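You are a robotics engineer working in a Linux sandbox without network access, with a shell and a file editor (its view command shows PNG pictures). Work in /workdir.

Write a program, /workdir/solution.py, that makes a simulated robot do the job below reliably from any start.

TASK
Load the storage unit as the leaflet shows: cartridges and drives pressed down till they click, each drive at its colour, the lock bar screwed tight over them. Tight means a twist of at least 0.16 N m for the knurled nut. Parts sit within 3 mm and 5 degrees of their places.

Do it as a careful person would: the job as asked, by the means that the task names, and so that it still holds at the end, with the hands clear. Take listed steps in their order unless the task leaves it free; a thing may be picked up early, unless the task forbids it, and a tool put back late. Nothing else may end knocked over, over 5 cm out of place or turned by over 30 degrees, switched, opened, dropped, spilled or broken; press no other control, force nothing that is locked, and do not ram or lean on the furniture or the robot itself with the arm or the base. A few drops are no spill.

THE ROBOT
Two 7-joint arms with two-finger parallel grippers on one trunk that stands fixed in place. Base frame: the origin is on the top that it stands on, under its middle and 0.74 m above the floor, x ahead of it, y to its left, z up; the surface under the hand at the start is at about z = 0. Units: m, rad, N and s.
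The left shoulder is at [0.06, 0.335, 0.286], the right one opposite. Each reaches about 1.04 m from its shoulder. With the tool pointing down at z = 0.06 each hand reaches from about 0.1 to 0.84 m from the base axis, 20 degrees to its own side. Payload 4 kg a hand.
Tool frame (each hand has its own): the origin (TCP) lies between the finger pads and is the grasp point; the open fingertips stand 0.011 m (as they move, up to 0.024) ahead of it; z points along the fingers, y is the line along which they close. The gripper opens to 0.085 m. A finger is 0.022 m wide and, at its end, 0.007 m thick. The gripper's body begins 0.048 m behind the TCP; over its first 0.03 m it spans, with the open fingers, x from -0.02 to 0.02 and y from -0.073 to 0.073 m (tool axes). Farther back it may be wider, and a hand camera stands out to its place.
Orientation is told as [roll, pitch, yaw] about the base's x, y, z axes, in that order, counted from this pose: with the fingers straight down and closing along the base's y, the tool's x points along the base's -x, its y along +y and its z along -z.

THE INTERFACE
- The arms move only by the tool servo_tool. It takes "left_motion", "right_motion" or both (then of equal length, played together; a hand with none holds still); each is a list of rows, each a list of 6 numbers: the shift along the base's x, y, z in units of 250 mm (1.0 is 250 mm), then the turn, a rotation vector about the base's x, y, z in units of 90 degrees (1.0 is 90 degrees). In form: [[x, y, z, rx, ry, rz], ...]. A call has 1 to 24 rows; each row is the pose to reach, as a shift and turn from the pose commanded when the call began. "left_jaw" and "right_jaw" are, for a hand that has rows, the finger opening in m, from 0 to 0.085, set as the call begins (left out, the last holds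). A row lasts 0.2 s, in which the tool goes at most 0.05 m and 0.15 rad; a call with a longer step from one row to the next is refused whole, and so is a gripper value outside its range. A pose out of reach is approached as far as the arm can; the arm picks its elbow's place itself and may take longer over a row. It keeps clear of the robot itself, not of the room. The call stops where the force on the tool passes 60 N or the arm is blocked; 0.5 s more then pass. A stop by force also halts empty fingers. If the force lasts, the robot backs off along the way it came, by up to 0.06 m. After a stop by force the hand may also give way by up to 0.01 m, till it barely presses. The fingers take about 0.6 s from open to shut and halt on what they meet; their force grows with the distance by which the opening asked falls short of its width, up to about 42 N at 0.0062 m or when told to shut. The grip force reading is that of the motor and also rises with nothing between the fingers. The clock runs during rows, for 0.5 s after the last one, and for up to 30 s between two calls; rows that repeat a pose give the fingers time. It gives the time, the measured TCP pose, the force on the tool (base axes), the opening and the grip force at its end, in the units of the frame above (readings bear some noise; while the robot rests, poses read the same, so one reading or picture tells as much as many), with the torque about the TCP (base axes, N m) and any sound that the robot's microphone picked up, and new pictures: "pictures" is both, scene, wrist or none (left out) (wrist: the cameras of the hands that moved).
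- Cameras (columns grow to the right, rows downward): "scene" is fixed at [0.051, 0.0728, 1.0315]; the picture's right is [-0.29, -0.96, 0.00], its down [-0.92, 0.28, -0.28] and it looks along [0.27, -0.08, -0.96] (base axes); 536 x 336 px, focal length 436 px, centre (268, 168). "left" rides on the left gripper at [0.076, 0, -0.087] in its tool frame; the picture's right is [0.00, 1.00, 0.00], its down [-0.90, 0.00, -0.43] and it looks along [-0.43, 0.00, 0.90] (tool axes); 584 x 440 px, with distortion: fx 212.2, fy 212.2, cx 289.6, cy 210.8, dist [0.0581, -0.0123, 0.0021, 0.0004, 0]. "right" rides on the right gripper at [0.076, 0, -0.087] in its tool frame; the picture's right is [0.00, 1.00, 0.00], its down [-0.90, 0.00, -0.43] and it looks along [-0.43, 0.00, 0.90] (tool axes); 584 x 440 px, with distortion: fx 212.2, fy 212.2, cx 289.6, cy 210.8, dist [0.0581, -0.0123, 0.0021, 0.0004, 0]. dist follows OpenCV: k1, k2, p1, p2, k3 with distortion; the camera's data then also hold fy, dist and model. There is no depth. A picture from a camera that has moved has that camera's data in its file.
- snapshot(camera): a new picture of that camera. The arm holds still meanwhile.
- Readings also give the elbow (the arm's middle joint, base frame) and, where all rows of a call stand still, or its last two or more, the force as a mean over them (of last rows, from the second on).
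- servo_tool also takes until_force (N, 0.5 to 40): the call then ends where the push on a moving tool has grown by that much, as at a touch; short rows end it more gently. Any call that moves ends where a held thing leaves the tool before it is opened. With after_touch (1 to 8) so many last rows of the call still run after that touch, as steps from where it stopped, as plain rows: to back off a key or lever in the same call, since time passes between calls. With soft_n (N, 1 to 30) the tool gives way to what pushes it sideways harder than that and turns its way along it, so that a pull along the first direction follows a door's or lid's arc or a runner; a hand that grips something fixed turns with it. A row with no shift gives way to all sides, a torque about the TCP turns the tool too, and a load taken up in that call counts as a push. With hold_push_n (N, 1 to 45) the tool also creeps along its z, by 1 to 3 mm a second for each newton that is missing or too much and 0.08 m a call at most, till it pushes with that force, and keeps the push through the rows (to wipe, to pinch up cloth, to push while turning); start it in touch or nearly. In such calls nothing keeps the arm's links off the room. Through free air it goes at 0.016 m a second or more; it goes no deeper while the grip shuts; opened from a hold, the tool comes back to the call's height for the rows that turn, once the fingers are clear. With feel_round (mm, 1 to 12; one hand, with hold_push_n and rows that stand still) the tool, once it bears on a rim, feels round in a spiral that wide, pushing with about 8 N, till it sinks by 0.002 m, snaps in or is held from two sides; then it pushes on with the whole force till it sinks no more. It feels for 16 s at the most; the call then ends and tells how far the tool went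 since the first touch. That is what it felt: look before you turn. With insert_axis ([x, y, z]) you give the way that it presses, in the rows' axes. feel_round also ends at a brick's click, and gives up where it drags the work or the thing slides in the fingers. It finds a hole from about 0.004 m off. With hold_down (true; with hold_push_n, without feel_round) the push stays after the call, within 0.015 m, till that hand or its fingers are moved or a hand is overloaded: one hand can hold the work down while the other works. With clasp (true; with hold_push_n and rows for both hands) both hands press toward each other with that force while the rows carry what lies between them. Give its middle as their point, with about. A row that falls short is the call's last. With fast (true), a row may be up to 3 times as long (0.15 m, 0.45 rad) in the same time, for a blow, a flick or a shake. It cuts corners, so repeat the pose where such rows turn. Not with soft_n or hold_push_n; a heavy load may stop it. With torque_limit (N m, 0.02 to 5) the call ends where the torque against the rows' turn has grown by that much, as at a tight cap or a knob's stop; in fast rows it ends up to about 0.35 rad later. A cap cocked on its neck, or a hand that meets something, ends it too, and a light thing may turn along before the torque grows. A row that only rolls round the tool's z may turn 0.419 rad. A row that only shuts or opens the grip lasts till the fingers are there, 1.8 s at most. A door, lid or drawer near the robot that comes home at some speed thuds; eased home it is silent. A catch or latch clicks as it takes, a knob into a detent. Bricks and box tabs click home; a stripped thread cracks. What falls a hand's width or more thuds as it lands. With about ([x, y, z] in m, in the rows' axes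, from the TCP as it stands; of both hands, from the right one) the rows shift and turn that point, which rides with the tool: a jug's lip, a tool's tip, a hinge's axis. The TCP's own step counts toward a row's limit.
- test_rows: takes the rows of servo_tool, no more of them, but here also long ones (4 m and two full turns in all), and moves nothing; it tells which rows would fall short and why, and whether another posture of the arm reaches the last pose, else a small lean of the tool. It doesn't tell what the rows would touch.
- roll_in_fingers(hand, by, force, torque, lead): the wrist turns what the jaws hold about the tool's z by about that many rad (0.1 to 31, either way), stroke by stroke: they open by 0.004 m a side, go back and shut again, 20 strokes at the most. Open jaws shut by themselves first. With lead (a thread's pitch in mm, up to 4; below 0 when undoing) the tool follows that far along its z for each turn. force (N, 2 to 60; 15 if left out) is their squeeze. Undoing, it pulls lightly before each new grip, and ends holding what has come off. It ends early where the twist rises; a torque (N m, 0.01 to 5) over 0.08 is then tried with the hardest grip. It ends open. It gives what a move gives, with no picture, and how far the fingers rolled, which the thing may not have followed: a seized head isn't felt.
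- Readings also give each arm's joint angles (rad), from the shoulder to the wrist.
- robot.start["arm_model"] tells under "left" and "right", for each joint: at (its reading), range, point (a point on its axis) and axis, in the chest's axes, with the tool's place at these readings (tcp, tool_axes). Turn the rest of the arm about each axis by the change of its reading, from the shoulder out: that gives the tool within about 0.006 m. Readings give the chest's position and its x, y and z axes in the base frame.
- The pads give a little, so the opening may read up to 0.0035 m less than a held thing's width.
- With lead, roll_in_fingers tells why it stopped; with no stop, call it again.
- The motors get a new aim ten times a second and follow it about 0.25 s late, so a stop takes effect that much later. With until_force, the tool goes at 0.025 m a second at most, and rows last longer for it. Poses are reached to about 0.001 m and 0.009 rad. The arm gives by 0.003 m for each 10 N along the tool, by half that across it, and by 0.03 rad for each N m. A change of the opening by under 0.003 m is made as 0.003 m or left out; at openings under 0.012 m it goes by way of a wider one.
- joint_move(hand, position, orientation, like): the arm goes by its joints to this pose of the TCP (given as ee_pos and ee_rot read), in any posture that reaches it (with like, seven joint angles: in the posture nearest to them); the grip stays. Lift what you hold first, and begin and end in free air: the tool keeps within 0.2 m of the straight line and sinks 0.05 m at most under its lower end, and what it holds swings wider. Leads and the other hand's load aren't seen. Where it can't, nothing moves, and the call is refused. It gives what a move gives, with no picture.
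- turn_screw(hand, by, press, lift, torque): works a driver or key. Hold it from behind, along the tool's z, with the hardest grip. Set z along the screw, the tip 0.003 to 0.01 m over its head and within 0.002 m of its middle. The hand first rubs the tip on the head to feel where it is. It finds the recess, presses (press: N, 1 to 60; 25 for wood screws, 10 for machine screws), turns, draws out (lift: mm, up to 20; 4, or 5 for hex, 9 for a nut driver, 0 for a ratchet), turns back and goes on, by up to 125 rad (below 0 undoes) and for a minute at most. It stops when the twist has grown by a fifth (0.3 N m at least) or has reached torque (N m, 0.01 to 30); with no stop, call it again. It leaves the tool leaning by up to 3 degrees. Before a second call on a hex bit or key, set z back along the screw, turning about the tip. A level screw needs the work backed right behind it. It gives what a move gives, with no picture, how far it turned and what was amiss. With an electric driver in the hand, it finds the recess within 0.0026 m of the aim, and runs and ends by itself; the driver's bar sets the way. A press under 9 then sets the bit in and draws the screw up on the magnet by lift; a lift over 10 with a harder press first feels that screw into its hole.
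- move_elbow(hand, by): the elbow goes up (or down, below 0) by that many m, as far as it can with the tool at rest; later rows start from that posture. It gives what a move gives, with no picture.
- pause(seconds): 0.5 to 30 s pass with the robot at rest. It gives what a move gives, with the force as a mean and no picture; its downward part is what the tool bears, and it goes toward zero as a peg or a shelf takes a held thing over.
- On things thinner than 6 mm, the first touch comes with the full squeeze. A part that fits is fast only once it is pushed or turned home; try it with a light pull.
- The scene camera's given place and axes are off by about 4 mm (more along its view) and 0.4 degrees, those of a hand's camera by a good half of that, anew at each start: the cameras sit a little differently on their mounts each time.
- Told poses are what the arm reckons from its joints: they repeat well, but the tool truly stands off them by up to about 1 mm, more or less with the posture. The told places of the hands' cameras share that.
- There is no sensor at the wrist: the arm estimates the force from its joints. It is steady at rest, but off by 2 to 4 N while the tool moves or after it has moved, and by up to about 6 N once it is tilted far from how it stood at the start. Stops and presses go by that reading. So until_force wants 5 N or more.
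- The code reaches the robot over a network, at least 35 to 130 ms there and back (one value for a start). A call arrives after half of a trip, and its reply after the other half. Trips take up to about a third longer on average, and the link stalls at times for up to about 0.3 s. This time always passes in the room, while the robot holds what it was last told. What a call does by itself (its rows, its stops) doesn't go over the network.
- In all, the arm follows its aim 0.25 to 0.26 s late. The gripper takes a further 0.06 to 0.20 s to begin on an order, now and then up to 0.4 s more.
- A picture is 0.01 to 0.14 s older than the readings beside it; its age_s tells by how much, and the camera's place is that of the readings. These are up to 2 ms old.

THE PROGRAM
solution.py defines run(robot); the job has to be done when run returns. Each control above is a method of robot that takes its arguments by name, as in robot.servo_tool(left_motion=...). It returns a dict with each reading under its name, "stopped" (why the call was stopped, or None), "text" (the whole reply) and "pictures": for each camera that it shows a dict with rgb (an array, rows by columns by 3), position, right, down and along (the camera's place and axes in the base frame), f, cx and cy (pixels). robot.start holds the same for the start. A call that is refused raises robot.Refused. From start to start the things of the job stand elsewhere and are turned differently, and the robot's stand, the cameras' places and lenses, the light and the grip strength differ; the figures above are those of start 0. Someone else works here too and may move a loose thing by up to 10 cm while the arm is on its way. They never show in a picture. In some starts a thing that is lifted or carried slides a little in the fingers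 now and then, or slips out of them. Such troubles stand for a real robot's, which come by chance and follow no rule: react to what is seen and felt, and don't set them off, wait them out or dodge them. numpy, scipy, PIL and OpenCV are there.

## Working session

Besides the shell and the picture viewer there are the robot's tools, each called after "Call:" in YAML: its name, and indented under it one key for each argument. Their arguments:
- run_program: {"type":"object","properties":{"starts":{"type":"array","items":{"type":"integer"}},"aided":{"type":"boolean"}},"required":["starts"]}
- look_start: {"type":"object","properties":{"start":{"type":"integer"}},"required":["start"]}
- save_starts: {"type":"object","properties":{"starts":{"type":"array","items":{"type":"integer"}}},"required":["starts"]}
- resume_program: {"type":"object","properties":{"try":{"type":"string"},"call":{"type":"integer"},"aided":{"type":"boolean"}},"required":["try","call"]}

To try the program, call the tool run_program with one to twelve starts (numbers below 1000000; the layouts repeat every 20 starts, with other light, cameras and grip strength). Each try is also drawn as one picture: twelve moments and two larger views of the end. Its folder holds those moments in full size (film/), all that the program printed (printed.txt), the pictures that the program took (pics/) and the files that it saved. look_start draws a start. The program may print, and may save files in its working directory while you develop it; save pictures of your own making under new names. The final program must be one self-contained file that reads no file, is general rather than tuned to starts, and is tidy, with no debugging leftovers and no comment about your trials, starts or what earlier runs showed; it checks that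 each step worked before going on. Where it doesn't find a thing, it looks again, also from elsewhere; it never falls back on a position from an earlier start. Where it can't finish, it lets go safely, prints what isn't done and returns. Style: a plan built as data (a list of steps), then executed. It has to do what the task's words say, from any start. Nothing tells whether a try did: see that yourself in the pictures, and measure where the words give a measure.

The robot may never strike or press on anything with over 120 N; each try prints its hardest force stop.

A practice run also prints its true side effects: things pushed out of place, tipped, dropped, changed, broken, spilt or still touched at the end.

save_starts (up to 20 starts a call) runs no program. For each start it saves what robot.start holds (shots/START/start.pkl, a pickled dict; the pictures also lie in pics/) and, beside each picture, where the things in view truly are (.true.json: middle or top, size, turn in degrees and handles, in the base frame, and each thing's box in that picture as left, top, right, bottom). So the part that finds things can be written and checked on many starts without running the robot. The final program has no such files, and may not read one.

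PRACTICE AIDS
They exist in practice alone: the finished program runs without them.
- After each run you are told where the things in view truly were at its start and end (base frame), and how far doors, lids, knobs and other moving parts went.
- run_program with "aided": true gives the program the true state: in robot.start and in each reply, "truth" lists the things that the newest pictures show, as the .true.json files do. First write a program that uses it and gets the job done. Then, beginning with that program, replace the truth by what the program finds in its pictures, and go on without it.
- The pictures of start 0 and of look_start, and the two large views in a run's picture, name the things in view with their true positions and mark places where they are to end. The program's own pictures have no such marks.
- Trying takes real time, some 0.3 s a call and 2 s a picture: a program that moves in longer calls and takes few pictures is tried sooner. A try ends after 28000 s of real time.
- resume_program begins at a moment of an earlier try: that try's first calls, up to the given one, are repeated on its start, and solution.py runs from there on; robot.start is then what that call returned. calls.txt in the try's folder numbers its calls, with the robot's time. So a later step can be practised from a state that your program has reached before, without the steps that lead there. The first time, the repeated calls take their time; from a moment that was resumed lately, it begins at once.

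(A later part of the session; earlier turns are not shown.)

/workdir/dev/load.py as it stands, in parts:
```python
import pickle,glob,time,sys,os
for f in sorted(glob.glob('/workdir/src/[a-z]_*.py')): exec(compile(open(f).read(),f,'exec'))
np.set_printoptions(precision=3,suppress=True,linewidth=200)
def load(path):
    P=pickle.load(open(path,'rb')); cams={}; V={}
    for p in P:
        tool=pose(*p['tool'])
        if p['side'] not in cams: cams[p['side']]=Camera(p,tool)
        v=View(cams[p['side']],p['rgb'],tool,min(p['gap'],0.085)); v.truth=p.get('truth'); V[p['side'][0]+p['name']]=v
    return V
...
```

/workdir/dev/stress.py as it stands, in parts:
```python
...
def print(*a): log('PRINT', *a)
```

```bash
cd /workdir && cat dev/hooks.py dev/stress.py dev/bench_search.py dev/mkfallen.py dev/story.py dev/rv.py tmp/t28.py tmp/t24.py; ls dev tmp runs | head -150
```

```text
import pickle, time, os
_S = {'t': 0, 'n': 0, 'bench': None, 'calls': 0, 'c0': time.process_time()}
def _fmt(v):
    if isinstance(v, (float, np.floating)): return f'{v:.3f}' if abs(v) < 1 else f'{v:.1f}'
    if isinstance(v, (np.ndarray, list, tuple)): return '[' + ' '.join(_fmt(x) for x in v) + ']'
    return str(v)
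_F = open('log.txt', 'w')
def log(*a):
    _F.write(f"{_S['t']:.0f}s c{_S['calls']} p{_S['n']} " + ' '.join(_fmt(x) for x in a) + '\n'); _F.flush()
_print = print
def print(*a):
    log('PRINT', *a); _print(f"{_S['t']:.0f}s", *a)
_note = Arm.note
def note(self, reply):
    _S['t'] = reply['t']; _S['calls'] += 1
    st = reply.get('stopped'); _S['truth'] = reply.get('truth')
    if st and 'as much as was asked' not in str(st) and 'rose to the torque' not in str(st): log('STOP', st)
    for k in reply:
        if 'reach' in k: log('SHORT', k, reply[k])
    if reply.get('heard') and reply['heard'] != 'snap': log('HEARD', reply['heard'])
    return _note(self, reply)
Arm.note = note
_init = Bench.__init__
def init(self, robot):
    _init(self, robot); _S['bench'] = self
Bench.__init__ = init
_hinit = Hands.__init__
def hinit(self, bench):
    _hinit(self, bench); _S['hands'] = self
Hands.__init__ = hinit
_look = Arm.look
def look(self, *a, **k):
    v = _look(self, *a, **k); b = _S['bench']; h = _S['hands']; _S['n'] += 1
    pickle.dump(dict(side=self.side, rgb=v.rgb.astype(np.uint8), tool=v.tool, gap=v.opening, camera={k: x for k, x in vars(self.camera).items() if k != 'rays'},
                     fixed=b.fixed, case=b.case, loose=b.loose, fitted=b.fitted, part=h.part, grip=h.grip and tuple(h.grip), t=_S['t'], truth=_S['truth']), open(f"v{_S['n']:03d}.pkl", 'wb'))
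    return v
Arm.look = look
_cf = Arm.can_follow
def can_follow(self, poses):
    r = self.robot.test_rows(**self.rows(poses)); ok = self.side + " hand would fall short" not in r
    if not ok: log('TEST', r['text'])
    return ok
Arm.can_follow = can_follow
_run = run
def run(robot):
    try: _run(robot)
    finally: log('cpu', time.process_time() - _S['c0'])
# dev only: lets parts fall on purpose to exercise the recovery
_RNG = None; _DROPS = {}
class Skip(Exception): pass
def _true(name):
    t = _S['truth']; t = t['things'] if isinstance(t, dict) else t
    return [(x['centre'], x['tilt']) for x in t or [] if name.split()[0] in x['name']]
_bring = Hands.bring_over
def bring_over(self, goal):
    name = self.part
    poses = route(SHAPES[name], self.grip, self.arm.tool, goal @ self.grip.tool, self.bench.things())
    direct = np.linalg.norm((goal - self.bench.case)[:2, 3]) < 0.1
    if poses is None or not direct or _DROPS.get(name, 0) >= 1 or _RNG.random() > P_DROP or _S['t'] > T_LAST:
        return _bring(self, goal)
    _DROPS[name] = _DROPS.get(name, 0) + 1
    path = path_through([self.arm.tool, poses[1], poses[2]], 0.02, 0.07)
    k = int(_RNG.integers(2, len(path) + 1))
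    for i in range(0, k, 20): self.arm.servo(path[i:min(k, i + 20)])
    if self.holding():
        self.arm.servo((path[k:k + 3] or [self.arm.tool]), jaw=self.grip.width + 0.004)
        self.arm.servo([self.arm.tool] * 3); self.arm.jaw(max(0, self.grip.width - 0.012))
    log('DROP', name, k, len(path), self.arm.tool[:3, 3])
    self.check_hold()
    log('STILL HELD')
    return _bring(self, goal)
Hands.bring_over = bring_over
_look_for = Bench.look_for
def look_for(self, name):
    try: return _look_for(self, name)
    except Trouble: raise Skip
Bench.look_for = look_for
SCREWED = SCREWED._replace(fasten=lambda hands, step: None)
P_DROP, T_LAST, T_END = 0.8, 2000, 2500
def run(robot):
    global _RNG
    _RNG = np.random.default_rng(int(robot.start['pictures']['scene']['rgb'].astype(int).sum()))
    warnings.filterwarnings("ignore", "Gimbal lock")
    hands = Hands(Bench(robot)); out = []
    for step in make_plan(survey(hands.bench)):
        if _S['t'] > T_END: break
        try: ok = hands.carry_out(step)
        except Skip: ok = False
        out.append(f"{step.part}{'*' * _DROPS.get(step.part, 0)}:{'ok' if ok else 'FAIL'}")
        log('RESULT', out[-1], _true(step.part))
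        if not ok:
            hands.let_go()
            if step.part == 'bar' or np.abs((hands.bench.lost.get(step.part, np.zeros(3)) - hands.bench.case[:3, 3])[1]) < 0.13: break
    _print(' '.join(out))
def print(*a): log('PRINT', *a)
# args: mode (accept|search) [filter] ; runs the search on the saved fallen parts
exec(open('/workdir/dev/rv.py').read())
import re
D=pickle.load(open('/workdir/tmp/fallen.pkl','rb')); mode=sys.argv[1]; pat=sys.argv[2] if len(sys.argv)>2 else ''
part=[int(x) for x in sys.argv[3].split('/')] if len(sys.argv)>3 else (0,1)
def case_of(key,i):
    e=D[key]; V=[rv(key[0],n) for n in e['sets'][i]]; b=V[-1].bench; b.arms=[]; b.fitted.pop(e['name'],None); b.loose.pop(e['name'],None); return e,V,b
tot=good=0
if __name__=='__main__':
  for j,key in enumerate(sorted(D)):
    e=D[key]; name=e['name']; sh=SHAPES[name]; tag=f"{key[0][9:]}:{key[1]} {name}"
    if not re.search(pat,tag) or j%part[1]!=part[0]: continue
    line=f"{tag} z{e['truth']['centre'][2]*1e3:.0f} t{e['truth']['tilt']}"; bad=False
    for i in range(min(2,len(e['sets']))):
        e,V,b=case_of(key,i); th=b.things(); vis=sum(len(v.edge_points(sh,e['T'],th)[0]) for v in V)/len(sh.edges)
        if vis<0.5: line+=f' | vis{vis:.1f}'; continue
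        t0=time.time()
        if mode=='accept':
            s=refine(V,sh,e['T'],th); c=Colouring(V,sh,th)(np.array([e['T']]))[0]; sunk=-clearance(sh.hull(),e['T'],th)[0]*1e3
            ok=not differ(sh,s.pose,e['T'],0.004,8) and s.support-0.1*(not s.flat)>0.5 and c>0.1
            line+=f" | vis{vis:.1f} {'ok' if ok else 'BAD'} sup{s.support:.2f} col{c:.2f} sunk{sunk:.0f}"
        else:
            centre=np.mean([apply(v.eye,(0,0,0.3)) for v in V],0)*(1,1,0)
            f=b.search(name,V,centre,0.3); ok=f and not differ(sh,b.loose[name],e['T'],0.005,12)
            if sh.round and f: ok=np.linalg.norm(b.middle(name)-apply(e['T'],sh.middle))<0.004 and abs(lean(b.loose[name])-lean(e['T']))<20
            line+=f" | vis{vis:.1f} {'ok' if ok else 'NONE' if not f else 'WRONG %.0fmm %.0f'%(np.linalg.norm(b.middle(name)-apply(e['T'],sh.middle))*1e3,lean(b.loose[name]))} {time.time()-t0:.0f}s"
        tot+=1; good+=bool(ok); bad|=not ok
    if bad or pat: print(line,flush=True)
  print(good,'of',tot)
# collects the searches for fallen parts, with a reference pose from the truth; args: run globs
exec(open('/workdir/dev/rv.py').read())
import re
DB='/workdir/tmp/fallen.pkl'
D=pickle.load(open(DB,'rb')) if os.path.exists(DB) else {}
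def truths(v,name): return [t for t in (v.truth['things'] if isinstance(v.truth,dict) else v.truth or []) if name.split()[0] in t['name']]
def reference(V,name,t,things):
    sh=SHAPES[name]; c=np.array(t['centre']); Ps=[]
    for az in range(0,360,10 if t['tilt']>2 and t['tilt']<178 else 360):
        for spin in range(0,1 if sh.round else 180,10):
            R=turn(EZ,az)@turn(EY,t['tilt'])@turn(EZ,spin); Ps.append(pose(c-R@sh.middle,R))
    Ps=np.array(Ps); sc=[]
    for T in Ps:
        s=[]
        for v in V:
            p,tg=v.edge_points(sh,T,[])
            if len(p)>5: _,o,cn=v.edge_offsets(p[::2],tg[::2],3); s+=list((cn>8)*np.exp(-o**2/4))
        sc.append(np.mean(s) if s else 0)
    F=[fit(V,sh,Ps[i],things,FREE*[.25,.25,.25,1,1,1]) for i in np.argsort(sc)[::-1][:25]]
    return max(F,key=lambda f:f[1]-100*max(0,np.linalg.norm(apply(f[0],sh.middle)-c)-0.003)-0.03*max(0,abs(lean(f[0])-t['tilt'])-3))
for pat in sys.argv[1:]:
  for f in sorted(glob.glob(f'/workdir/runs/{pat}*/log.txt')):
    run=f.split('/')[-2]; prev=0; fallen=None; sets=[]; events=[]
    for l in open(f):
        p=int(l.split()[2][1:]); m=re.search(r'PRINT (.*): (it slipped|the \w+ hand was stopped)',l)
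        if m: fallen=m[1]; sets=[]; events.append((fallen,sets))
        m=re.search(r'search (nut \d|\w+) (.*)',l)
        if m and m[1]==fallen and p-prev>=2 and len(sets)<4: sets.append(list(range(prev+1,p+1)))
        m=re.search(r'in place (nut \d|\w+)',l)
        if m and m[1]==fallen and not sets: sets.append(list(range(p-2,p+1)))
        if ' move ' in l or 'RESULT' in l: fallen=None
        prev=p
    for name,sets in events:
        if not sets or (run,sets[0][0]) in D: continue
        V=[rv(run,n) for s in sets[:3] for n in s]; b=V[0].bench; b.fitted.pop(name,None); b.loose.pop(name,None)
        known=[apply(T,s.middle) for s,T in b.things() if s.round]
        ts=[t for v in V for t in truths(v,name) if not SHAPES[name].round or all(np.linalg.norm(k-t['centre'])>0.012 for k in known)]
        if not ts: print(run,name,'no truth'); continue
        T,sup=reference(V,name,ts[0],b.things())
        D[run,sets[0][0]]=dict(name=name,sets=sets,T=T,sup=sup,truth=ts[0])
        print(run[4:],sets[0][0],name,ts[0]['centre'],ts[0]['tilt'],'|',f'{np.linalg.norm(apply(T,SHAPES[name].middle)-ts[0]["centre"])*1e3:.0f}mm',round(lean(T)),round(sup,2),flush=True)
        pickle.dump(D,open(DB,'wb'))
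import sys,glob,re
# prints what happened between a drop and its result; args: run-glob [all]
for f in sorted(glob.glob(f'/workdir/runs/{sys.argv[1]}*/log.txt')):
    buf=[]
    for l in open(f):
        l=l.rstrip()
        if re.search(r' (DROP|PRINT|search|move|STOP|RESULT|TEST|refused|STILL|nudge|push)',l): buf.append(l)
        if ' RESULT' in l:
            if 'FAIL' in l or len(sys.argv)>2:
                print('==',f.split('/')[-2]); last=None; k=0
                i=next((i for i,b in enumerate(buf) if 'DROP' in b),0)
                for b in buf[i:]:
                    key=re.sub(r'^\d+s c\d+ p\d+ ','',b)
                    if key==last: k+=1; continue
                    if k: print(f'   (x{k+1})'); k=0
                    last=key; print(re.sub(r' c\d+','',b)[:150])
            buf=[]
def log(*a): pass
exec(open('/workdir/dev/load.py').read())
def rv(run,n):
    d=pickle.load(open(glob.glob(f'/workdir/runs/{run}*/v{n:03d}.pkl')[0],'rb'))
    c=d['camera']; pic=dict(position=[0,0,0],right=EX,down=EY,along=EZ,f=c['focal'][0],fy=c['focal'][1],cx=c['centre'][0]+.5,cy=c['centre'][1]+.5,dist=c['dist'],rgb=d['rgb'])
    cam=Camera(pic,np.eye(4)); cam.mount=c['mount']
    v=View(cam,d['rgb'],d['tool'],d['gap']); b=Bench.__new__(Bench); b.fixed,b.case,b.loose,b.fitted,b.lost=d['fixed'],d['case'],d['loose'],d['fitted'],{}
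    v.bench=b; v.part=d['part']; v.grip=d['grip'] and Grip(*d['grip']); v.truth=d.get('truth'); v.t=d['t']
    v.held=v.part and v.tool@inverse(v.grip.tool)
    return v
def show(v,sc=2,gamma=0.75,crop=None,extra=None,only=False):
    th=v.bench.things(); items=[(SHAPES[v.part],v.held)] if v.part else []
    if extra is not None: items=extra
    im=overlay(v,items+([] if only else [t for t in th if len(t[0].edges)]),th+items,sc,gamma)[::-1,::-1]
    if crop: x0,y0,x1,y1=crop; im=im[y0*sc:y1*sc,x0*sc:x1*sc]
    return np.ascontiguousarray(im)
def sheet(ims,cols,path='/workdir/tmp/a.png'):
    h=max(i.shape[0] for i in ims); w=max(i.shape[1] for i in ims); ims=[np.pad(i,((0,h-i.shape[0]),(0,w-i.shape[1]),(0,0))) for i in ims]
    ims+=[ims[0]*0]*(-len(ims)%cols); cv2.imwrite(path,np.vstack([np.hstack(ims[i:i+cols]) for i in range(0,len(ims),cols)]))
import sys; _a=sys.argv[1:]; sys.argv=['','x']; __name__='x'
exec(open('dev/bench_search.py').read())
def crops(key,i,size=130,sc=2):
    e,V,b=case_of(key,i); sh=SHAPES[e['name']]; th=b.things(); C=Colouring(V,sh,th); out=[]
    cols=sorted(set(C.skin[:,7].astype(int)))
    for v,maps,depth in C.seen:
        c=v.project(apply(e['T'],sh.middle)).round().astype(int); 
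        if (c<0).any() or (c>v.camera.size).any(): continue
        m=np.zeros(v.rgb.shape,np.uint8)
        for k,ci in enumerate(cols): m[...,k+1]=cv2.resize((maps[ci]+1)*127,tuple(v.camera.size.tolist()),interpolation=cv2.INTER_NEAREST)
        im=overlay(v,[(sh,e['T'])],th,sc,0.8)[::-1,::-1]; m=cv2.resize(m,None,fx=sc,fy=sc,interpolation=cv2.INTER_NEAREST)
        x,y=np.clip(c-size//2,0,v.camera.size-size)*sc
        out+=[im[y:y+size*sc,x:x+size*sc],m[y:y+size*sc,x:x+size*sc]]
    names={id(s):n for n,s in SHAPES.items()}
    print(key,i,e['name'],[(names[id(s)],round(-clearance(sh.hull(),e['T'],[(s,T)])[0]*1e3)) for s,T in th if clearance(sh.hull(),e['T'],[(s,T)])[0]<-0.002],[round(float(Colouring([v],sh,th)(np.array([e['T']]))[0]),2) for v in V])
    return (out+[out[0]*0]*6)[:6]
def K(s):
    r,n=s.split(':'); return next(k for k in D if k[0].endswith('start'+r) and k[1]==int(n))
if _a: sheet([im for s in _a for im in crops(K(s.split('/')[0]),int(s.split('/')[1]))],6)
exec(open('dev/rv.py').read())
class R: pass
def full(v,start):
    r=R(); r.start=pickle.load(open(f'shots/{start%20}/start.pkl','rb')); b=Bench(r)
    b.fixed,b.case,b.loose,b.fitted=v.bench.fixed,v.bench.case,dict(v.bench.loose),v.bench.fitted
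    return b
def plan(b,name,show=3):
    step=[s for s in make_plan(DRIVES) if s.part==name][0]
    t0=time.time(); n=0; ok=0
    for m in moves(b,name,step.place):
        n+=1
        if m.arm.joints.posture(m.poses,b.room()) is not None:
            T=b.loose[name]; ok+=1
            print(f'{name} {m.arm.side[0]} n{n} direct={m.direct} {m.grip.kind} m{m.grip.merit:.2f} tilt{180-lean(T@m.grip.tool):.0f}/{180-lean(m.goal@m.grip.tool):.0f} yaw{heading(T@m.grip.tool@pose(axes=DOWN)):.0f}/{heading(m.goal@m.grip.tool@pose(axes=DOWN)):.0f} goal {m.goal[:3,3]} lean {lean(m.goal):.0f} {time.time()-t0:.1f}s')
            if ok>=show: return
    if not ok: print(name,'NONE',n,time.time()-t0)
if __name__=='__main__':
    vs=[rv('012_start52',n) for n in (63,64,65)]
    b=full(vs[-1],52)
    print(b.loose.keys(), b.fitted.keys())
    name=[n for n in ('nut 1','nut 2') if n not in b.fitted][0]
    b.search(name,vs,np.array([0.139,0.272,0]),0.1); print(b.middle(name),lean(b.loose[name]))
    plan(b,name)
    V,case,things=calibrated(20); t0=time.time(); c,s=find_case([V['rA']]); print(c[:3,3],case[:3,3],s,time.time()-t0)
dev:
base.py
bench_search.py
exp_drag.py
hooks.py
load.py
meas.py
mkfallen.py
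rv.py
short.py
story.py
stress.py
vis0.py

runs:
002_start0
003_start9
004_start9
005_start9
006_start9
007_start9
008_start20
008_start21
008_start22
008_start23
008_start25
008_start26
008_start28
008_start32
008_start33
008_start34
008_start35
008_start36
009_start9
010_start23
011_start20
011_start25
011_start28
011_start32
012_start41
012_start42
012_start44
012_start46
012_start47
012_start49
012_start50
012_start51
012_start52
012_start57
012_start58
012_start59
013_start60
013_start62
013_start63
013_start65
013_start66
013_start68
013_start71
013_start72
013_start73
013_start74
013_start75
013_start76
014_start65
015_start100
015_start101
015_start102
015_start103
015_start104
015_start105
015_start106
015_start107
015_start108
015_start109
015_start110
015_start111
016_start120
016_start125

tmp:
a.png
b.png
c.py
cal.pkl
colstats.pkl
ed.py
fallen.pkl
mkfallen.log
mon.txt
o1
o1.txt
o2
o2.txt
o20.png
o21.png
o23.png
o25.png
poses.pkl
poses103.pkl
q9.pkl
q9b.pkl
ref.pkl
scenes0.png
scenes1.png
sol_v1.py
src_v1
src_v1b
src_v2
src_v3
src_v3b
t1.py
t10.py
t11.py
t12.py
t13.py
t14.py
t15.py
t16.py
t17.py
t18.py
t19.py
t2.py
t20.py
t20b.py
t20c.py
t21.py
t22.py
t23.py
t24.py
t25.py
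t26.py
t27.py
t28.py
t3.py
t4.py
t5.py
t6.py
t7.py
t8.py
t9.py
x.py
x1.py
```

```bash
cd /workdir && cat > build.sh <<'E'
#!/bin/sh
# joins the sources; extra files (experiments) may be given as arguments; with none, log lines are stripped
cd /workdir && python3 - "$@" <<'P'
import glob,sys,re
files=sorted(glob.glob('src/[a-z]_*.py'))+sys.argv[1:]
text='\n\n\n'.join(open(f).read().strip('\n') for f in files)+'\n'
if len(sys.argv)==1: text=re.sub(r'(?m)^ *log\(.*\n','',text)
compile(text,'solution.py','exec')
open('solution.py','w').write(text)
P
E
cat dev/load.py; ./build.sh && grep -n "log(" solution.py; wc -l solution.py; python3 -m pyflakes solution.py 2>&1 | head
(nohup python3 dev/bench_search.py search '' 0/2 > tmp/base0.txt 2>&1 &) ; (nohup python3 dev/bench_search.py search '' 1/2 > tmp/base1.txt 2>&1 &)
```

```text
import pickle,glob,time,sys,os
for f in sorted(glob.glob('/workdir/src/[a-z]_*.py')): exec(compile(open(f).read(),f,'exec'))
np.set_printoptions(precision=3,suppress=True,linewidth=200)
def load(path):
    P=pickle.load(open(path,'rb')); cams={}; V={}
    for p in P:
        tool=pose(*p['tool'])
        if p['side'] not in cams: cams[p['side']]=Camera(p,tool)
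        v=View(cams[p['side']],p['rgb'],tool,min(p['gap'],0.085)); v.truth=p.get('truth'); V[p['side'][0]+p['name']]=v
    return V
def truth(V):
    T={}
    for v in V.values():
        t=v.truth['things'] if isinstance(v.truth,dict) else v.truth
        for n in t: T[(n['name'],tuple(np.round(np.array(n['centre'])/0.02)) if 'nut' in n['name'] else 0)]=n
    return list(T.values())
def overlay(view,items,things=[],sc=2,gamma=0.8):
    im=cv2.resize((255*(np.clip(view.rgb[...,::-1],0,255)/255.)**gamma).astype(np.uint8),None,fx=sc,fy=sc,interpolation=cv2.INTER_CUBIC)
    for shape,T in items:
        pts,_=view.edge_points(shape,T,[t for t in things if t[0] is not shape])
        for a in view.project(pts): cv2.circle(im,tuple(((a+0.5)*sc-0.5).round().astype(int).tolist()),1,(255,0,255),-1)
    return im[::-1,::-1]
def calibrated(s):
    V=load(f'runs/008_start{s}/P.pkl'); cal=pickle.load(open('tmp/cal.pkl','rb'))
    for h in 'rl': V[h+'A'].camera.mount=cal[s,h][0]
    case=cal[s,'r'][1]; board=pose(case[:3,3])
    things=[(SHAPES['table'],np.eye(4)),(SHAPES['trunk'],np.eye(4)),(SHAPES['board'],board),(SHAPES['nests'],board),(SHAPES['walls'],board),(SHAPES['leaflet'],board@LEAFLET_ON_BOARD),(SHAPES['case'],case)]
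    return V,case,things
STARTS=(20,21,22,23,25,26,28,32,33,34,35,36)
def wire(view,things,sc=2,gamma=0.7,col=(255,0,255),im=None):
    if im is None: im=cv2.resize((255*(np.clip(view.rgb[...,::-1],0,255)/255.)**gamma).astype(np.uint8),None,fx=sc,fy=sc,interpolation=cv2.INTER_CUBIC)
    for shape,T in things:
        for low,high,_ in shape.solids:
            c=np.array(list(itertools.product(*zip(low,high))))
            for i,j in itertools.combinations(range(8),2):
                if (c[i]!=c[j]).sum()==1:
                    p=apply(T,np.linspace(c[i],c[j],20)); loc=apply(inverse(view.eye),p); p=p[(loc[:,2]>0.01)&(np.abs(loc[:,:2]).max(1)<1.7*loc[:,2])]
                    if len(p)>1: cv2.polylines(im,[((view.project(p)+0.5)*sc-0.5).round().astype(np.int32)],False,col,1)
    return im
def topdown(view,z=0.0,x=(-0.1,1.0),y=(-1.0,1.0),res=0.0025):
    X,Y=np.meshgrid(np.arange(x[1],x[0],-res),np.arange(y[1],y[0],-res),indexing='ij')
    P=np.stack([X,Y,X*0+z],-1); loc=apply(inverse(view.eye),P); px=view.camera.project(loc)
    ok=(loc[...,2]>0.01)&(np.abs(loc[...,:2]).max(-1)<1.6*loc[...,2])&(px>0).all(-1)&(px<view.camera.size).all(-1)
    return (np.clip(view.sample(px),0,255)[...,::-1]*ok[...,None]).astype(np.uint8)
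476:    r, g, b = np.moveaxis(np.log((rgb + 8) / (board + 8)), -1, 0)
544:        stands_out = ramp(np.abs(np.log(light / cv2.medianBlur(light.clip(0, 255).astype(np.uint8), 61))), 0.12, 0.3)
1715 solution.py
python3.13: No module named pyflakes
```

Call:
run_program:
  starts: [137,138]

```text
start 137: the program ran to its end; ended at 1220 s after 503 calls; force stops 0; side effects: none; picture: runs/017_start137/film.png
truly, at the start (base frame, m): lock bar middle [0.28, -0.3, 0.02], turned -90.0 degrees; green drive caddy middle [0.355, 0.136, 0.064], turned -90.0 degrees; red drive caddy middle [0.355, 0.24, 0.064], turned -90.0 degrees; blue drive caddy middle [0.355, 0.084, 0.064], turned -90.0 degrees; yellow drive caddy middle [0.355, 0.188, 0.064], turned -90.0 degrees; fan cartridge middle [0.39, -0.26, 0.058], turned -90.0 degrees; power cartridge middle [0.366, -0.406, 0.022], turned 175.0 degrees; knurled nut middle [0.268, -0.137, 0.013], turned -49.0 degrees; knurled nut middle [0.267, -0.064, 0.013], turned -119.0 degrees; storage case middle [0.355, -0.08, 0.078], turned -90.0 degrees; storage unit leaflet middle [0.632, -0.096, 0.133], turned -90.0 degrees; beige job board middle [0.355, -0.08, 0.008], turned -90.0 degrees
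truly, at the end (base frame, m): lock bar middle [0.355, -0.079, 0.138], turned -90.0 degrees; green drive caddy middle [0.355, -0.044, 0.074], turned -90.0 degrees; red drive caddy middle [0.355, -0.068, 0.074], turned -90.0 degrees; blue drive caddy middle [0.355, -0.092, 0.074], turned -90.0 degrees; yellow drive caddy middle [0.355, -0.116, 0.074], turned -90.0 degrees; fan cartridge middle [0.355, 0.012, 0.068], turned -90.0 degrees; power cartridge middle [0.355, -0.172, 0.068], turned 90.0 degrees; knurled nut middle [0.355, -0.14, 0.15], turned 176.0 degrees; knurled nut middle [0.355, -0.02, 0.15], turned 118.0 degrees
Done: every part is in its place, latched and screwed tight.

start 138: the program ran to its end; ended at 1280 s after 559 calls; force stops 0; side effects: none; picture: runs/017_start138/film.png
truly, at the start (base frame, m): lock bar middle [0.28, -0.2, 0.02], turned -90.0 degrees; green drive caddy middle [0.355, 0.236, 0.064], turned -90.0 degrees; red drive caddy middle [0.355, 0.34, 0.064], turned -90.0 degrees; blue drive caddy middle [0.355, 0.184, 0.064], turned -90.0 degrees; yellow drive caddy middle [0.355, 0.288, 0.064], turned -90.0 degrees; fan cartridge middle [0.463, -0.135, 0.019], turned 80.0 degrees; power cartridge middle [0.465, -0.225, 0.022], turned 105.0 degrees; knurled nut middle [0.291, 0.237, 0.013], turned 77.0 degrees; knurled nut middle [0.219, 0.139, 0.013], turned 57.0 degrees; storage case middle [0.355, 0.02, 0.078], turned -90.0 degrees; beige job board middle [0.355, 0.02, 0.008], turned -90.0 degrees; storage unit leaflet middle [0.63, 0.02, 0.133], turned -90.0 degrees
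truly, at the end (base frame, m): lock bar middle [0.356, 0.02, 0.138], turned -90.0 degrees; green drive caddy middle [0.355, 0.056, 0.074], turned -90.0 degrees; red drive caddy middle [0.355, 0.032, 0.074], turned -90.0 degrees; blue drive caddy middle [0.355, 0.008, 0.074], turned -90.0 degrees; yellow drive caddy middle [0.355, -0.016, 0.074], turned -90.0 degrees; fan cartridge middle [0.355, 0.112, 0.068], turned 90.0 degrees; power cartridge middle [0.355, -0.072, 0.068], turned -90.0 degrees; knurled nut middle [0.355, -0.04, 0.15], turned 126.0 degrees; knurled nut middle [0.355, 0.08, 0.15], turned 126.0 degrees
Done: every part is in its place, latched and screwed tight.
```

```bash
cd /workdir && cp solution.py tmp/sol_v3b_final.py; cat tmp/base0.txt tmp/base1.txt; pgrep -f bench_search
```

```text
42:29 fan z19 t90 | vis0.7 NONE 20s | vis1.7 ok 16s
51:29 fan z35 t96 | vis0.5 ok 17s | vis0.9 NONE 16s
66:29 fan z19 t90 | vis0.8 NONE 19s | vis1.7 ok 19s
71:26 fan z19 t90 | vis0.6 NONE 17s | vis1.7 ok 19s
72:94 nut 2 z17 t90 | vis0.8 NONE 29s | vis1.3 ok 10s
100:37 fan z138 t0 | vis1.2 NONE 39s | vis1.6 NONE 37s
101:75 red z63 t19 | vis1.1 NONE 18s | vis1.2 NONE 13s
101:115 yellow z23 t94 | vis1.1 ok 20s | vis1.4 NONE 12s
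102:109 blue z14 t90 | vis0.8 NONE 13s | vis1.6 ok 5s
102:193 nut 2 z93 t0 | vis0.8 NONE 17s | vis0.8 NONE 13s
103:48 green z64 t17 | vis0.6 NONE 17s | vis1.1 NONE 21s
103:120 yellow z43 t90 | vis0.6 ok 15s | vis0.6 NONE 13s
105:65 red z35 t90 | vis0.8 NONE 13s
106:59 fan z138 t22 | vis1.4 ok 16s | vis1.6 NONE 15s
108:125 blue z70 t29 | vis1.0 NONE 16s | vis1.2 NONE 14s
109:18 power z63 t11 | vis1.3 NONE 20s | vis1.2 ok 14s
109:124 blue z114 t45 | vis0.7 NONE 8s | vis0.6 ok 8s
110:30 fan z19 t90 | vis0.7 NONE 10s | vis1.1 NONE 10s
110:64 red z180 t0 | vis0.9 NONE 13s
111:118 nut 2 z17 t90 | vis1.3 WRONG 5mm 0 10s | vis2.0 ok 12s
111:134 nut 2 z17 t90 | vis1.3 WRONG 5mm 0 11s | vis1.6 ok 10s
52 of 79
66:40 fan z35 t96 | vis0.5 WRONG 30mm 7 15s | vis0.9 ok 10s
100:21 power z133 t12 | vis1.2 NONE 39s | vis1.7 NONE 25s
103:23 fan z28 t90 | vis1.2 NONE 13s | vis1.6 NONE 18s
103:128 yellow z43 t90 | vis0.8 NONE 12s | vis1.2 ok 5s
103:183 nut 1 z13 t180 | vis1.2 WRONG 1mm 0 5s | vis1.5 WRONG 1mm 0 4s
104:62 red z14 t90 | vis1.3 NONE 14s | vis1.3 ok 19s
105:41 green z65 t22 | vis0.4 | vis1.2 NONE 11s
106:48 fan z19 t90 | vis0.9 NONE 14s | vis1.7 ok 12s
107:39 fan z37 t90 | vis1.2 NONE 24s | vis1.6 NONE 20s
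108:80 red z68 t22 | vis0.6 NONE 18s
109:140 yellow z43 t90 | vis1.0 NONE 11s | vis1.4 NONE 11s
111:58 red z116 t40 | vis0.8 NONE 15s | vis0.6 ok 12s
111:126 nut 2 z17 t90 | vis1.3 WRONG 2mm 41 20s | vis1.9 ok 13s
59 of 77
```

```bash
cd /workdir && grep -h -H "RESULT.*FAIL" runs/015*/log.txt | sed 's/runs.015_start//; s/.log.txt//' | cut -c1-150; python3 - <<'E'
import pickle,numpy as np
D=pickle.load(open('tmp/fallen.pkl','rb'))
for k in sorted(D):
    e=D[k]; print(k[0][9:]+':'+str(k[1]),e['name'][:3],'z%d'%(e['truth']['centre'][2]*1e3),'t%d'%e['truth']['tilt'],'s%.2f'%e['sup'],end=' | ')
E
```

```text
100:872s c314 p65 RESULT fan*:FAIL [[[0.389 -0.023 0.138] 0]]
101:2228s c1105 p198 RESULT yellow*:FAIL [[[0.476 0.347 0.014] 90]]
102:1518s c861 p152 RESULT blue*:FAIL [[[0.458 -0.410 0.014] 90]]
102:2399s c1202 p221 RESULT nut 2*:FAIL [[[0.319 -0.097 0.093] 0] [[0.355 0.030 0.154] 0]]
103:948s c365 p76 RESULT green*:FAIL [[[0.358 0.195 0.064] 17]]
103:1822s c746 p153 RESULT yellow*:FAIL [[[0.442 0.212 0.019] 87]]
104:1278s c553 p109 RESULT red*:FAIL [[[0.247 -0.030 0.014] 90]]
105:1000s c457 p84 RESULT red*:FAIL [[[0.024 -0.065 0.034] 90]]
107:801s c315 p67 RESULT fan*:FAIL [[[0.495 -0.225 0.037] 90]]
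107:1099s c481 p94 RESULT red*:FAIL [[[0.374 0.082 0.144] 0]]
108:1036s c514 p99 RESULT red*:FAIL [[[0.305 0.047 0.068] 22]]
108:1915s c863 p176 RESULT bar*:FAIL [[[0.211 -0.218 0.011] 180]]
109:936s c431 p79 RESULT red*:FAIL [[[0.354 0.158 0.061] 32]]
109:2062s c811 p168 RESULT yellow*:FAIL [[[0.492 0.005 0.043] 90]]
110:966s c471 p83 RESULT red*:FAIL [[[0.355 0.133 0.180] 0]]
111:1752s c797 p151 RESULT nut 2*:FAIL [[[0.305 -0.020 0.154] 0] [[0.228 -0.241 0.017] 90]]
25:45 blu z65 t31 s0.86 | 28:63 nut z13 t0 s0.98 | 42:29 fan z19 t90 s0.87 | 42:46 gre z131 t151 s0.82 | 51:29 fan z35 t96 s0.93 | 52:68 nut z10 t35 s0.81 | 59:48 blu z75 t0 s0.90 | 65:23 pow z22 t90 s0.91 | 66:29 fan z19 t90 s0.88 | 66:40 fan z35 t96 s0.86 | 71:26 fan z19 t90 s0.79 | 72:18 pow z22 t90 s0.93 | 72:29 pow z58 t0 s0.90 | 72:54 red z18 t96 s0.94 | 72:94 nut z17 t90 s0.85 | 75:46 yel z65 t33 s0.94 | 75:69 nut z13 t0 s0.98 | 100:21 pow z133 t12 s0.77 | 100:37 fan z138 t0 s0.84 | 101:21 pow z58 t0 s0.77 | 101:36 fan z36 t98 s0.83 | 101:62 gre z69 t19 s0.85 | 101:75 red z63 t19 s0.95 | 101:96 blu z23 t90 s0.91 | 101:115 yel z23 t94 s0.84 | 102:38 gre z69 t20 s0.86 | 102:52 red z68 t7 s0.94 | 102:77 blu z53 t136 s0.91 | 102:109 blu z14 t90 s0.83 | 102:155 yel z64 t0 s0.82 | 102:168 bar z11 t180 s0.93 | 102:181 nut z13 t0 s0.96 | 102:193 nut z93 t0 s0.77 | 103:23 fan z28 t90 s0.88 | 103:48 gre z64 t17 s0.79 | 103:79 red z64 t0 s0.89 | 103:95 blu z64 t11 s0.77 | 103:104 blu z140 t18 s0.88 | 103:120 yel z43 t90 s0.87 | 103:128 yel z43 t90 s0.84 | 103:136 yel z19 t87 s0.84 | 103:156 bar z20 t0 s0.87 | 103:170 nut z17 t90 s0.75 | 103:183 nut z13 t180 s0.80 | 104:18 pow z67 t0 s0.81 | 104:36 fan z58 t0 s0.74 | 104:49 gre z73 t0 s0.85 | 104:62 red z14 t90 s0.89 | 105:29 fan z58 t0 s0.93 | 105:41 gre z65 t22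 s0.79 | 105:65 red z35 t90 s0.94 | 106:21 pow z58 t0 s0.88 | 106:29 pow z33 t82 s0.95 | 106:48 fan z19 t90 s0.87 | 106:59 fan z138 t22 s0.84 | 106:78 gre z65 t11 s0.83 | 106:91 red z64 t13 s0.81 | 106:104 blu z64 t0 s0.91 | 106:117 yel z14 t90 s0.91 | 106:133 bar z20 t0 s0.81 | 107:18 pow z31 t90 s0.92 | 107:39 fan z37 t90 s0.89 | 107:75 red z144 t0 s0.82 | 108:32 fan z58 t0 s0.95 | 108:45 gre z80 t33 s0.81 | 108:80 red z68 t22 s0.60 | 108:125 blu z70 t29 s0.61 | 108:147 bar z11 t180 s0.91 | 109:18 pow z63 t11 s0.93 | 109:31 fan z28 t90 s0.92 | 109:47 gre z64 t0 s0.73 | 109:60 red z61 t32 s0.87 | 109:124 blu z114 t45 s0.88 | 109:140 yel z43 t90 s0.85 | 110:30 fan z19 t90 s0.87 | 110:48 gre z20 t95 s0.88 | 110:64 red z180 t0 s0.88 | 111:18 pow z138 t0 s0.85 | 111:37 fan z19 t90 s0.95 | 111:58 red z116 t40 s0.88 | 111:74 blu z75 t0 s0.88 | 111:80 yel z64 t0 s0.85 | 111:93 bar z11 t0 s0.90 | 111:106 nut z13 t0 s0.96 | 111:118 nut z17 t90 s0.82 | 111:126 nut z17 t90 s0.81 | 111:134 nut z17 t90 s0.82 | 
```

```bash
cd /workdir && python3 tmp/t28.py 100:37/1 100:21/1 103:23/1 107:39/1 110:30/1 109:140/1
```

```text
('015_start100', 37) 1 fan [] [0.03, 0.41, -0.2]
('015_start100', 21) 1 power [] [0.25, 0.4, 0.43]
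('015_start103', 23) 1 fan [] [0.6, 0.14, -0.54]
('015_start107', 39) 1 fan [('leaflet', 6)] [0.12, 0.24, -0.36]
('015_start110', 30) 1 fan [] [0.45, -0.28]
('015_start109', 140) 1 yellow [('leaflet', 8)] [-0.04, 0.06, 0.31]
```

View /workdir/tmp/a.png

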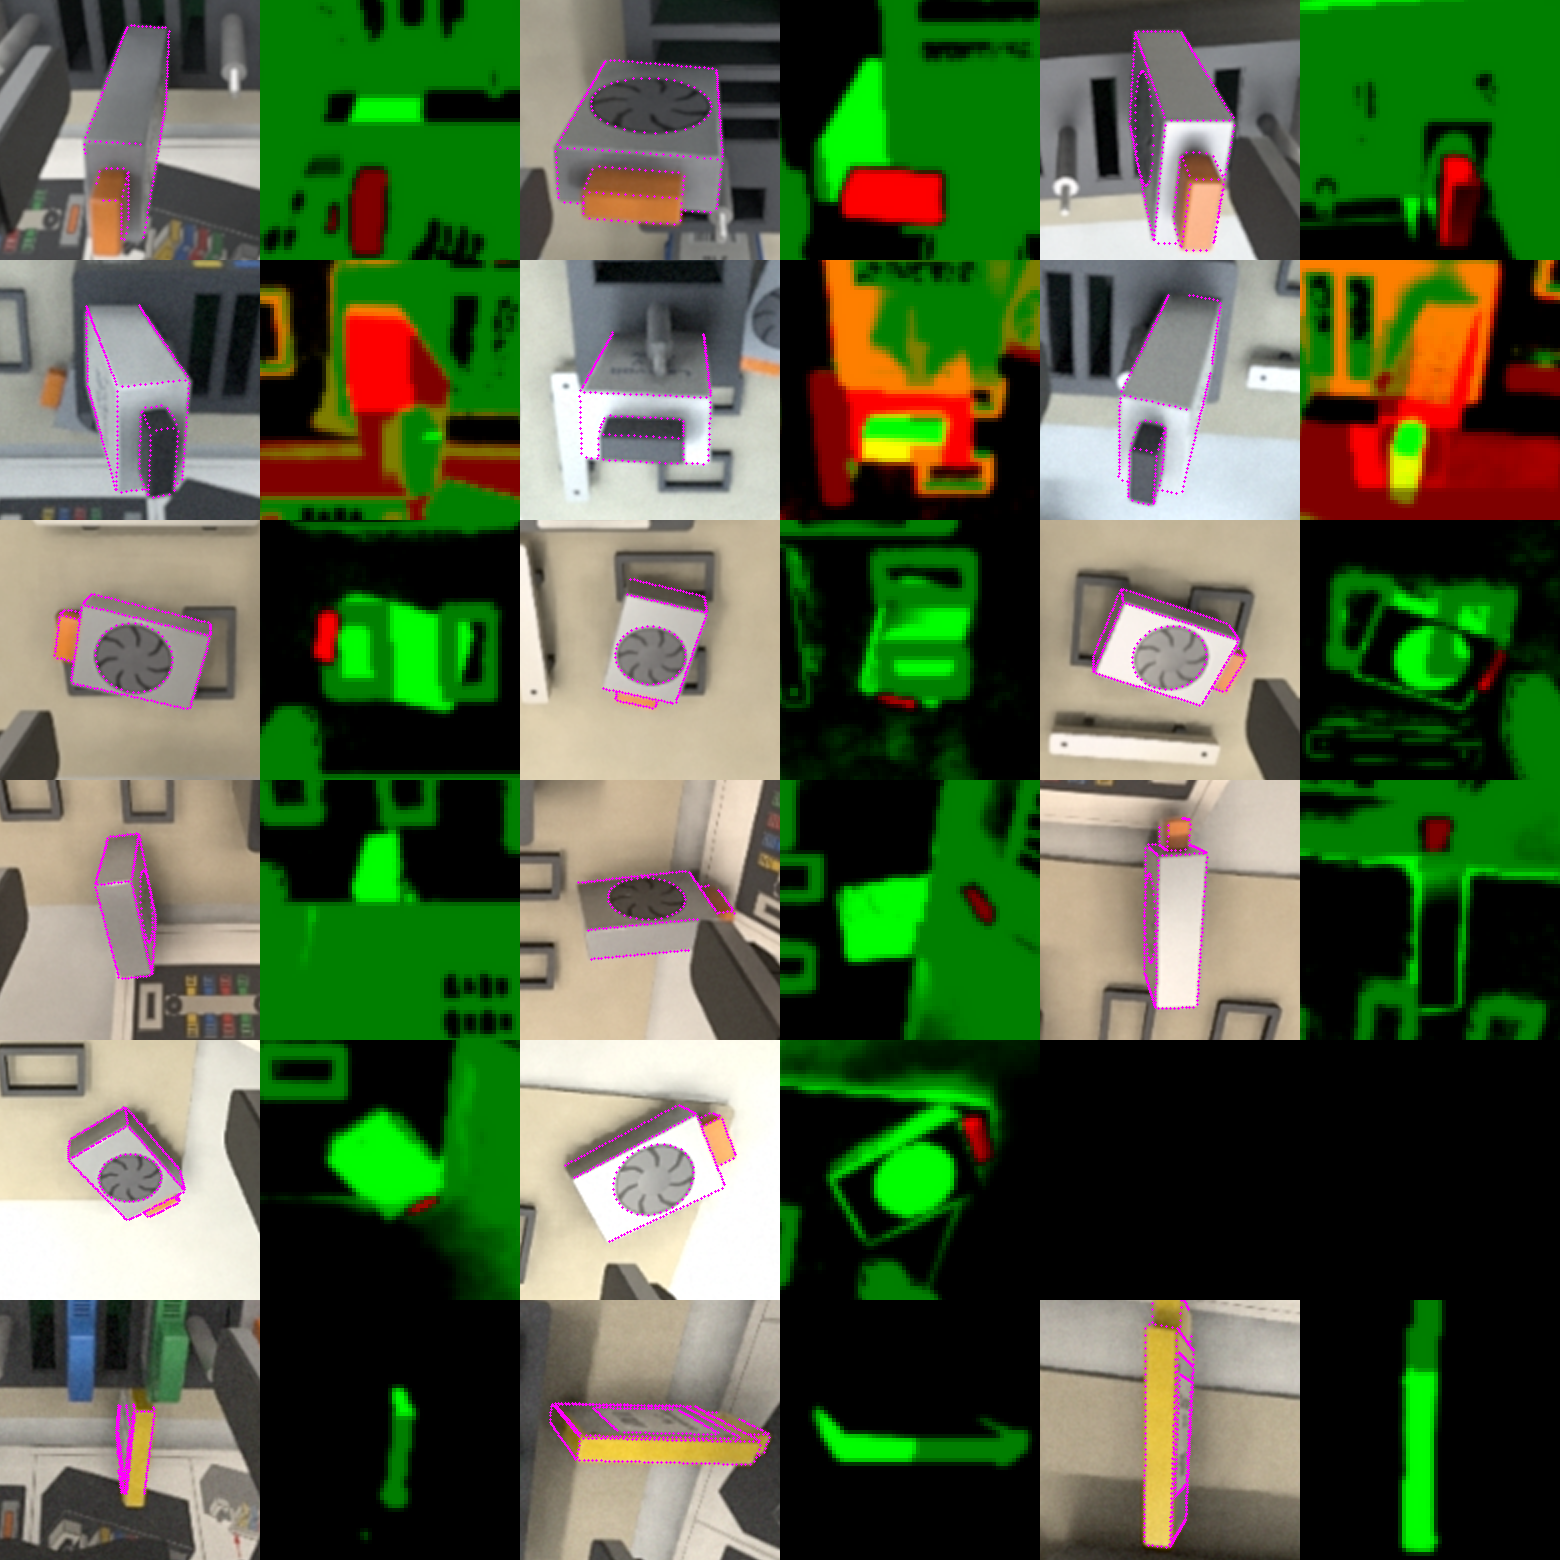

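```bash
cd /workdir && python3 tmp/t28.py 102:193/0 111:118/0 103:183/1 72:94/0 104:62/0 108:125/1
```

```text
('015_start102', 193) 0 nut 2 [] [-0.0, -0.07, -0.12]
('015_start111', 118) 0 nut 2 [] [0.35, 0.16, -0.0]
('015_start103', 183) 1 nut 1 [] [0.89, 0.9, 0.0]
('013_start72', 94) 0 nut 2 [] [1.03, 0.0, 0.08]
('015_start104', 62) 0 red [] [0.41, -0.18, -0.26]
('015_start108', 125) 1 blue [] [0.36, 0.61, 0.49]
```

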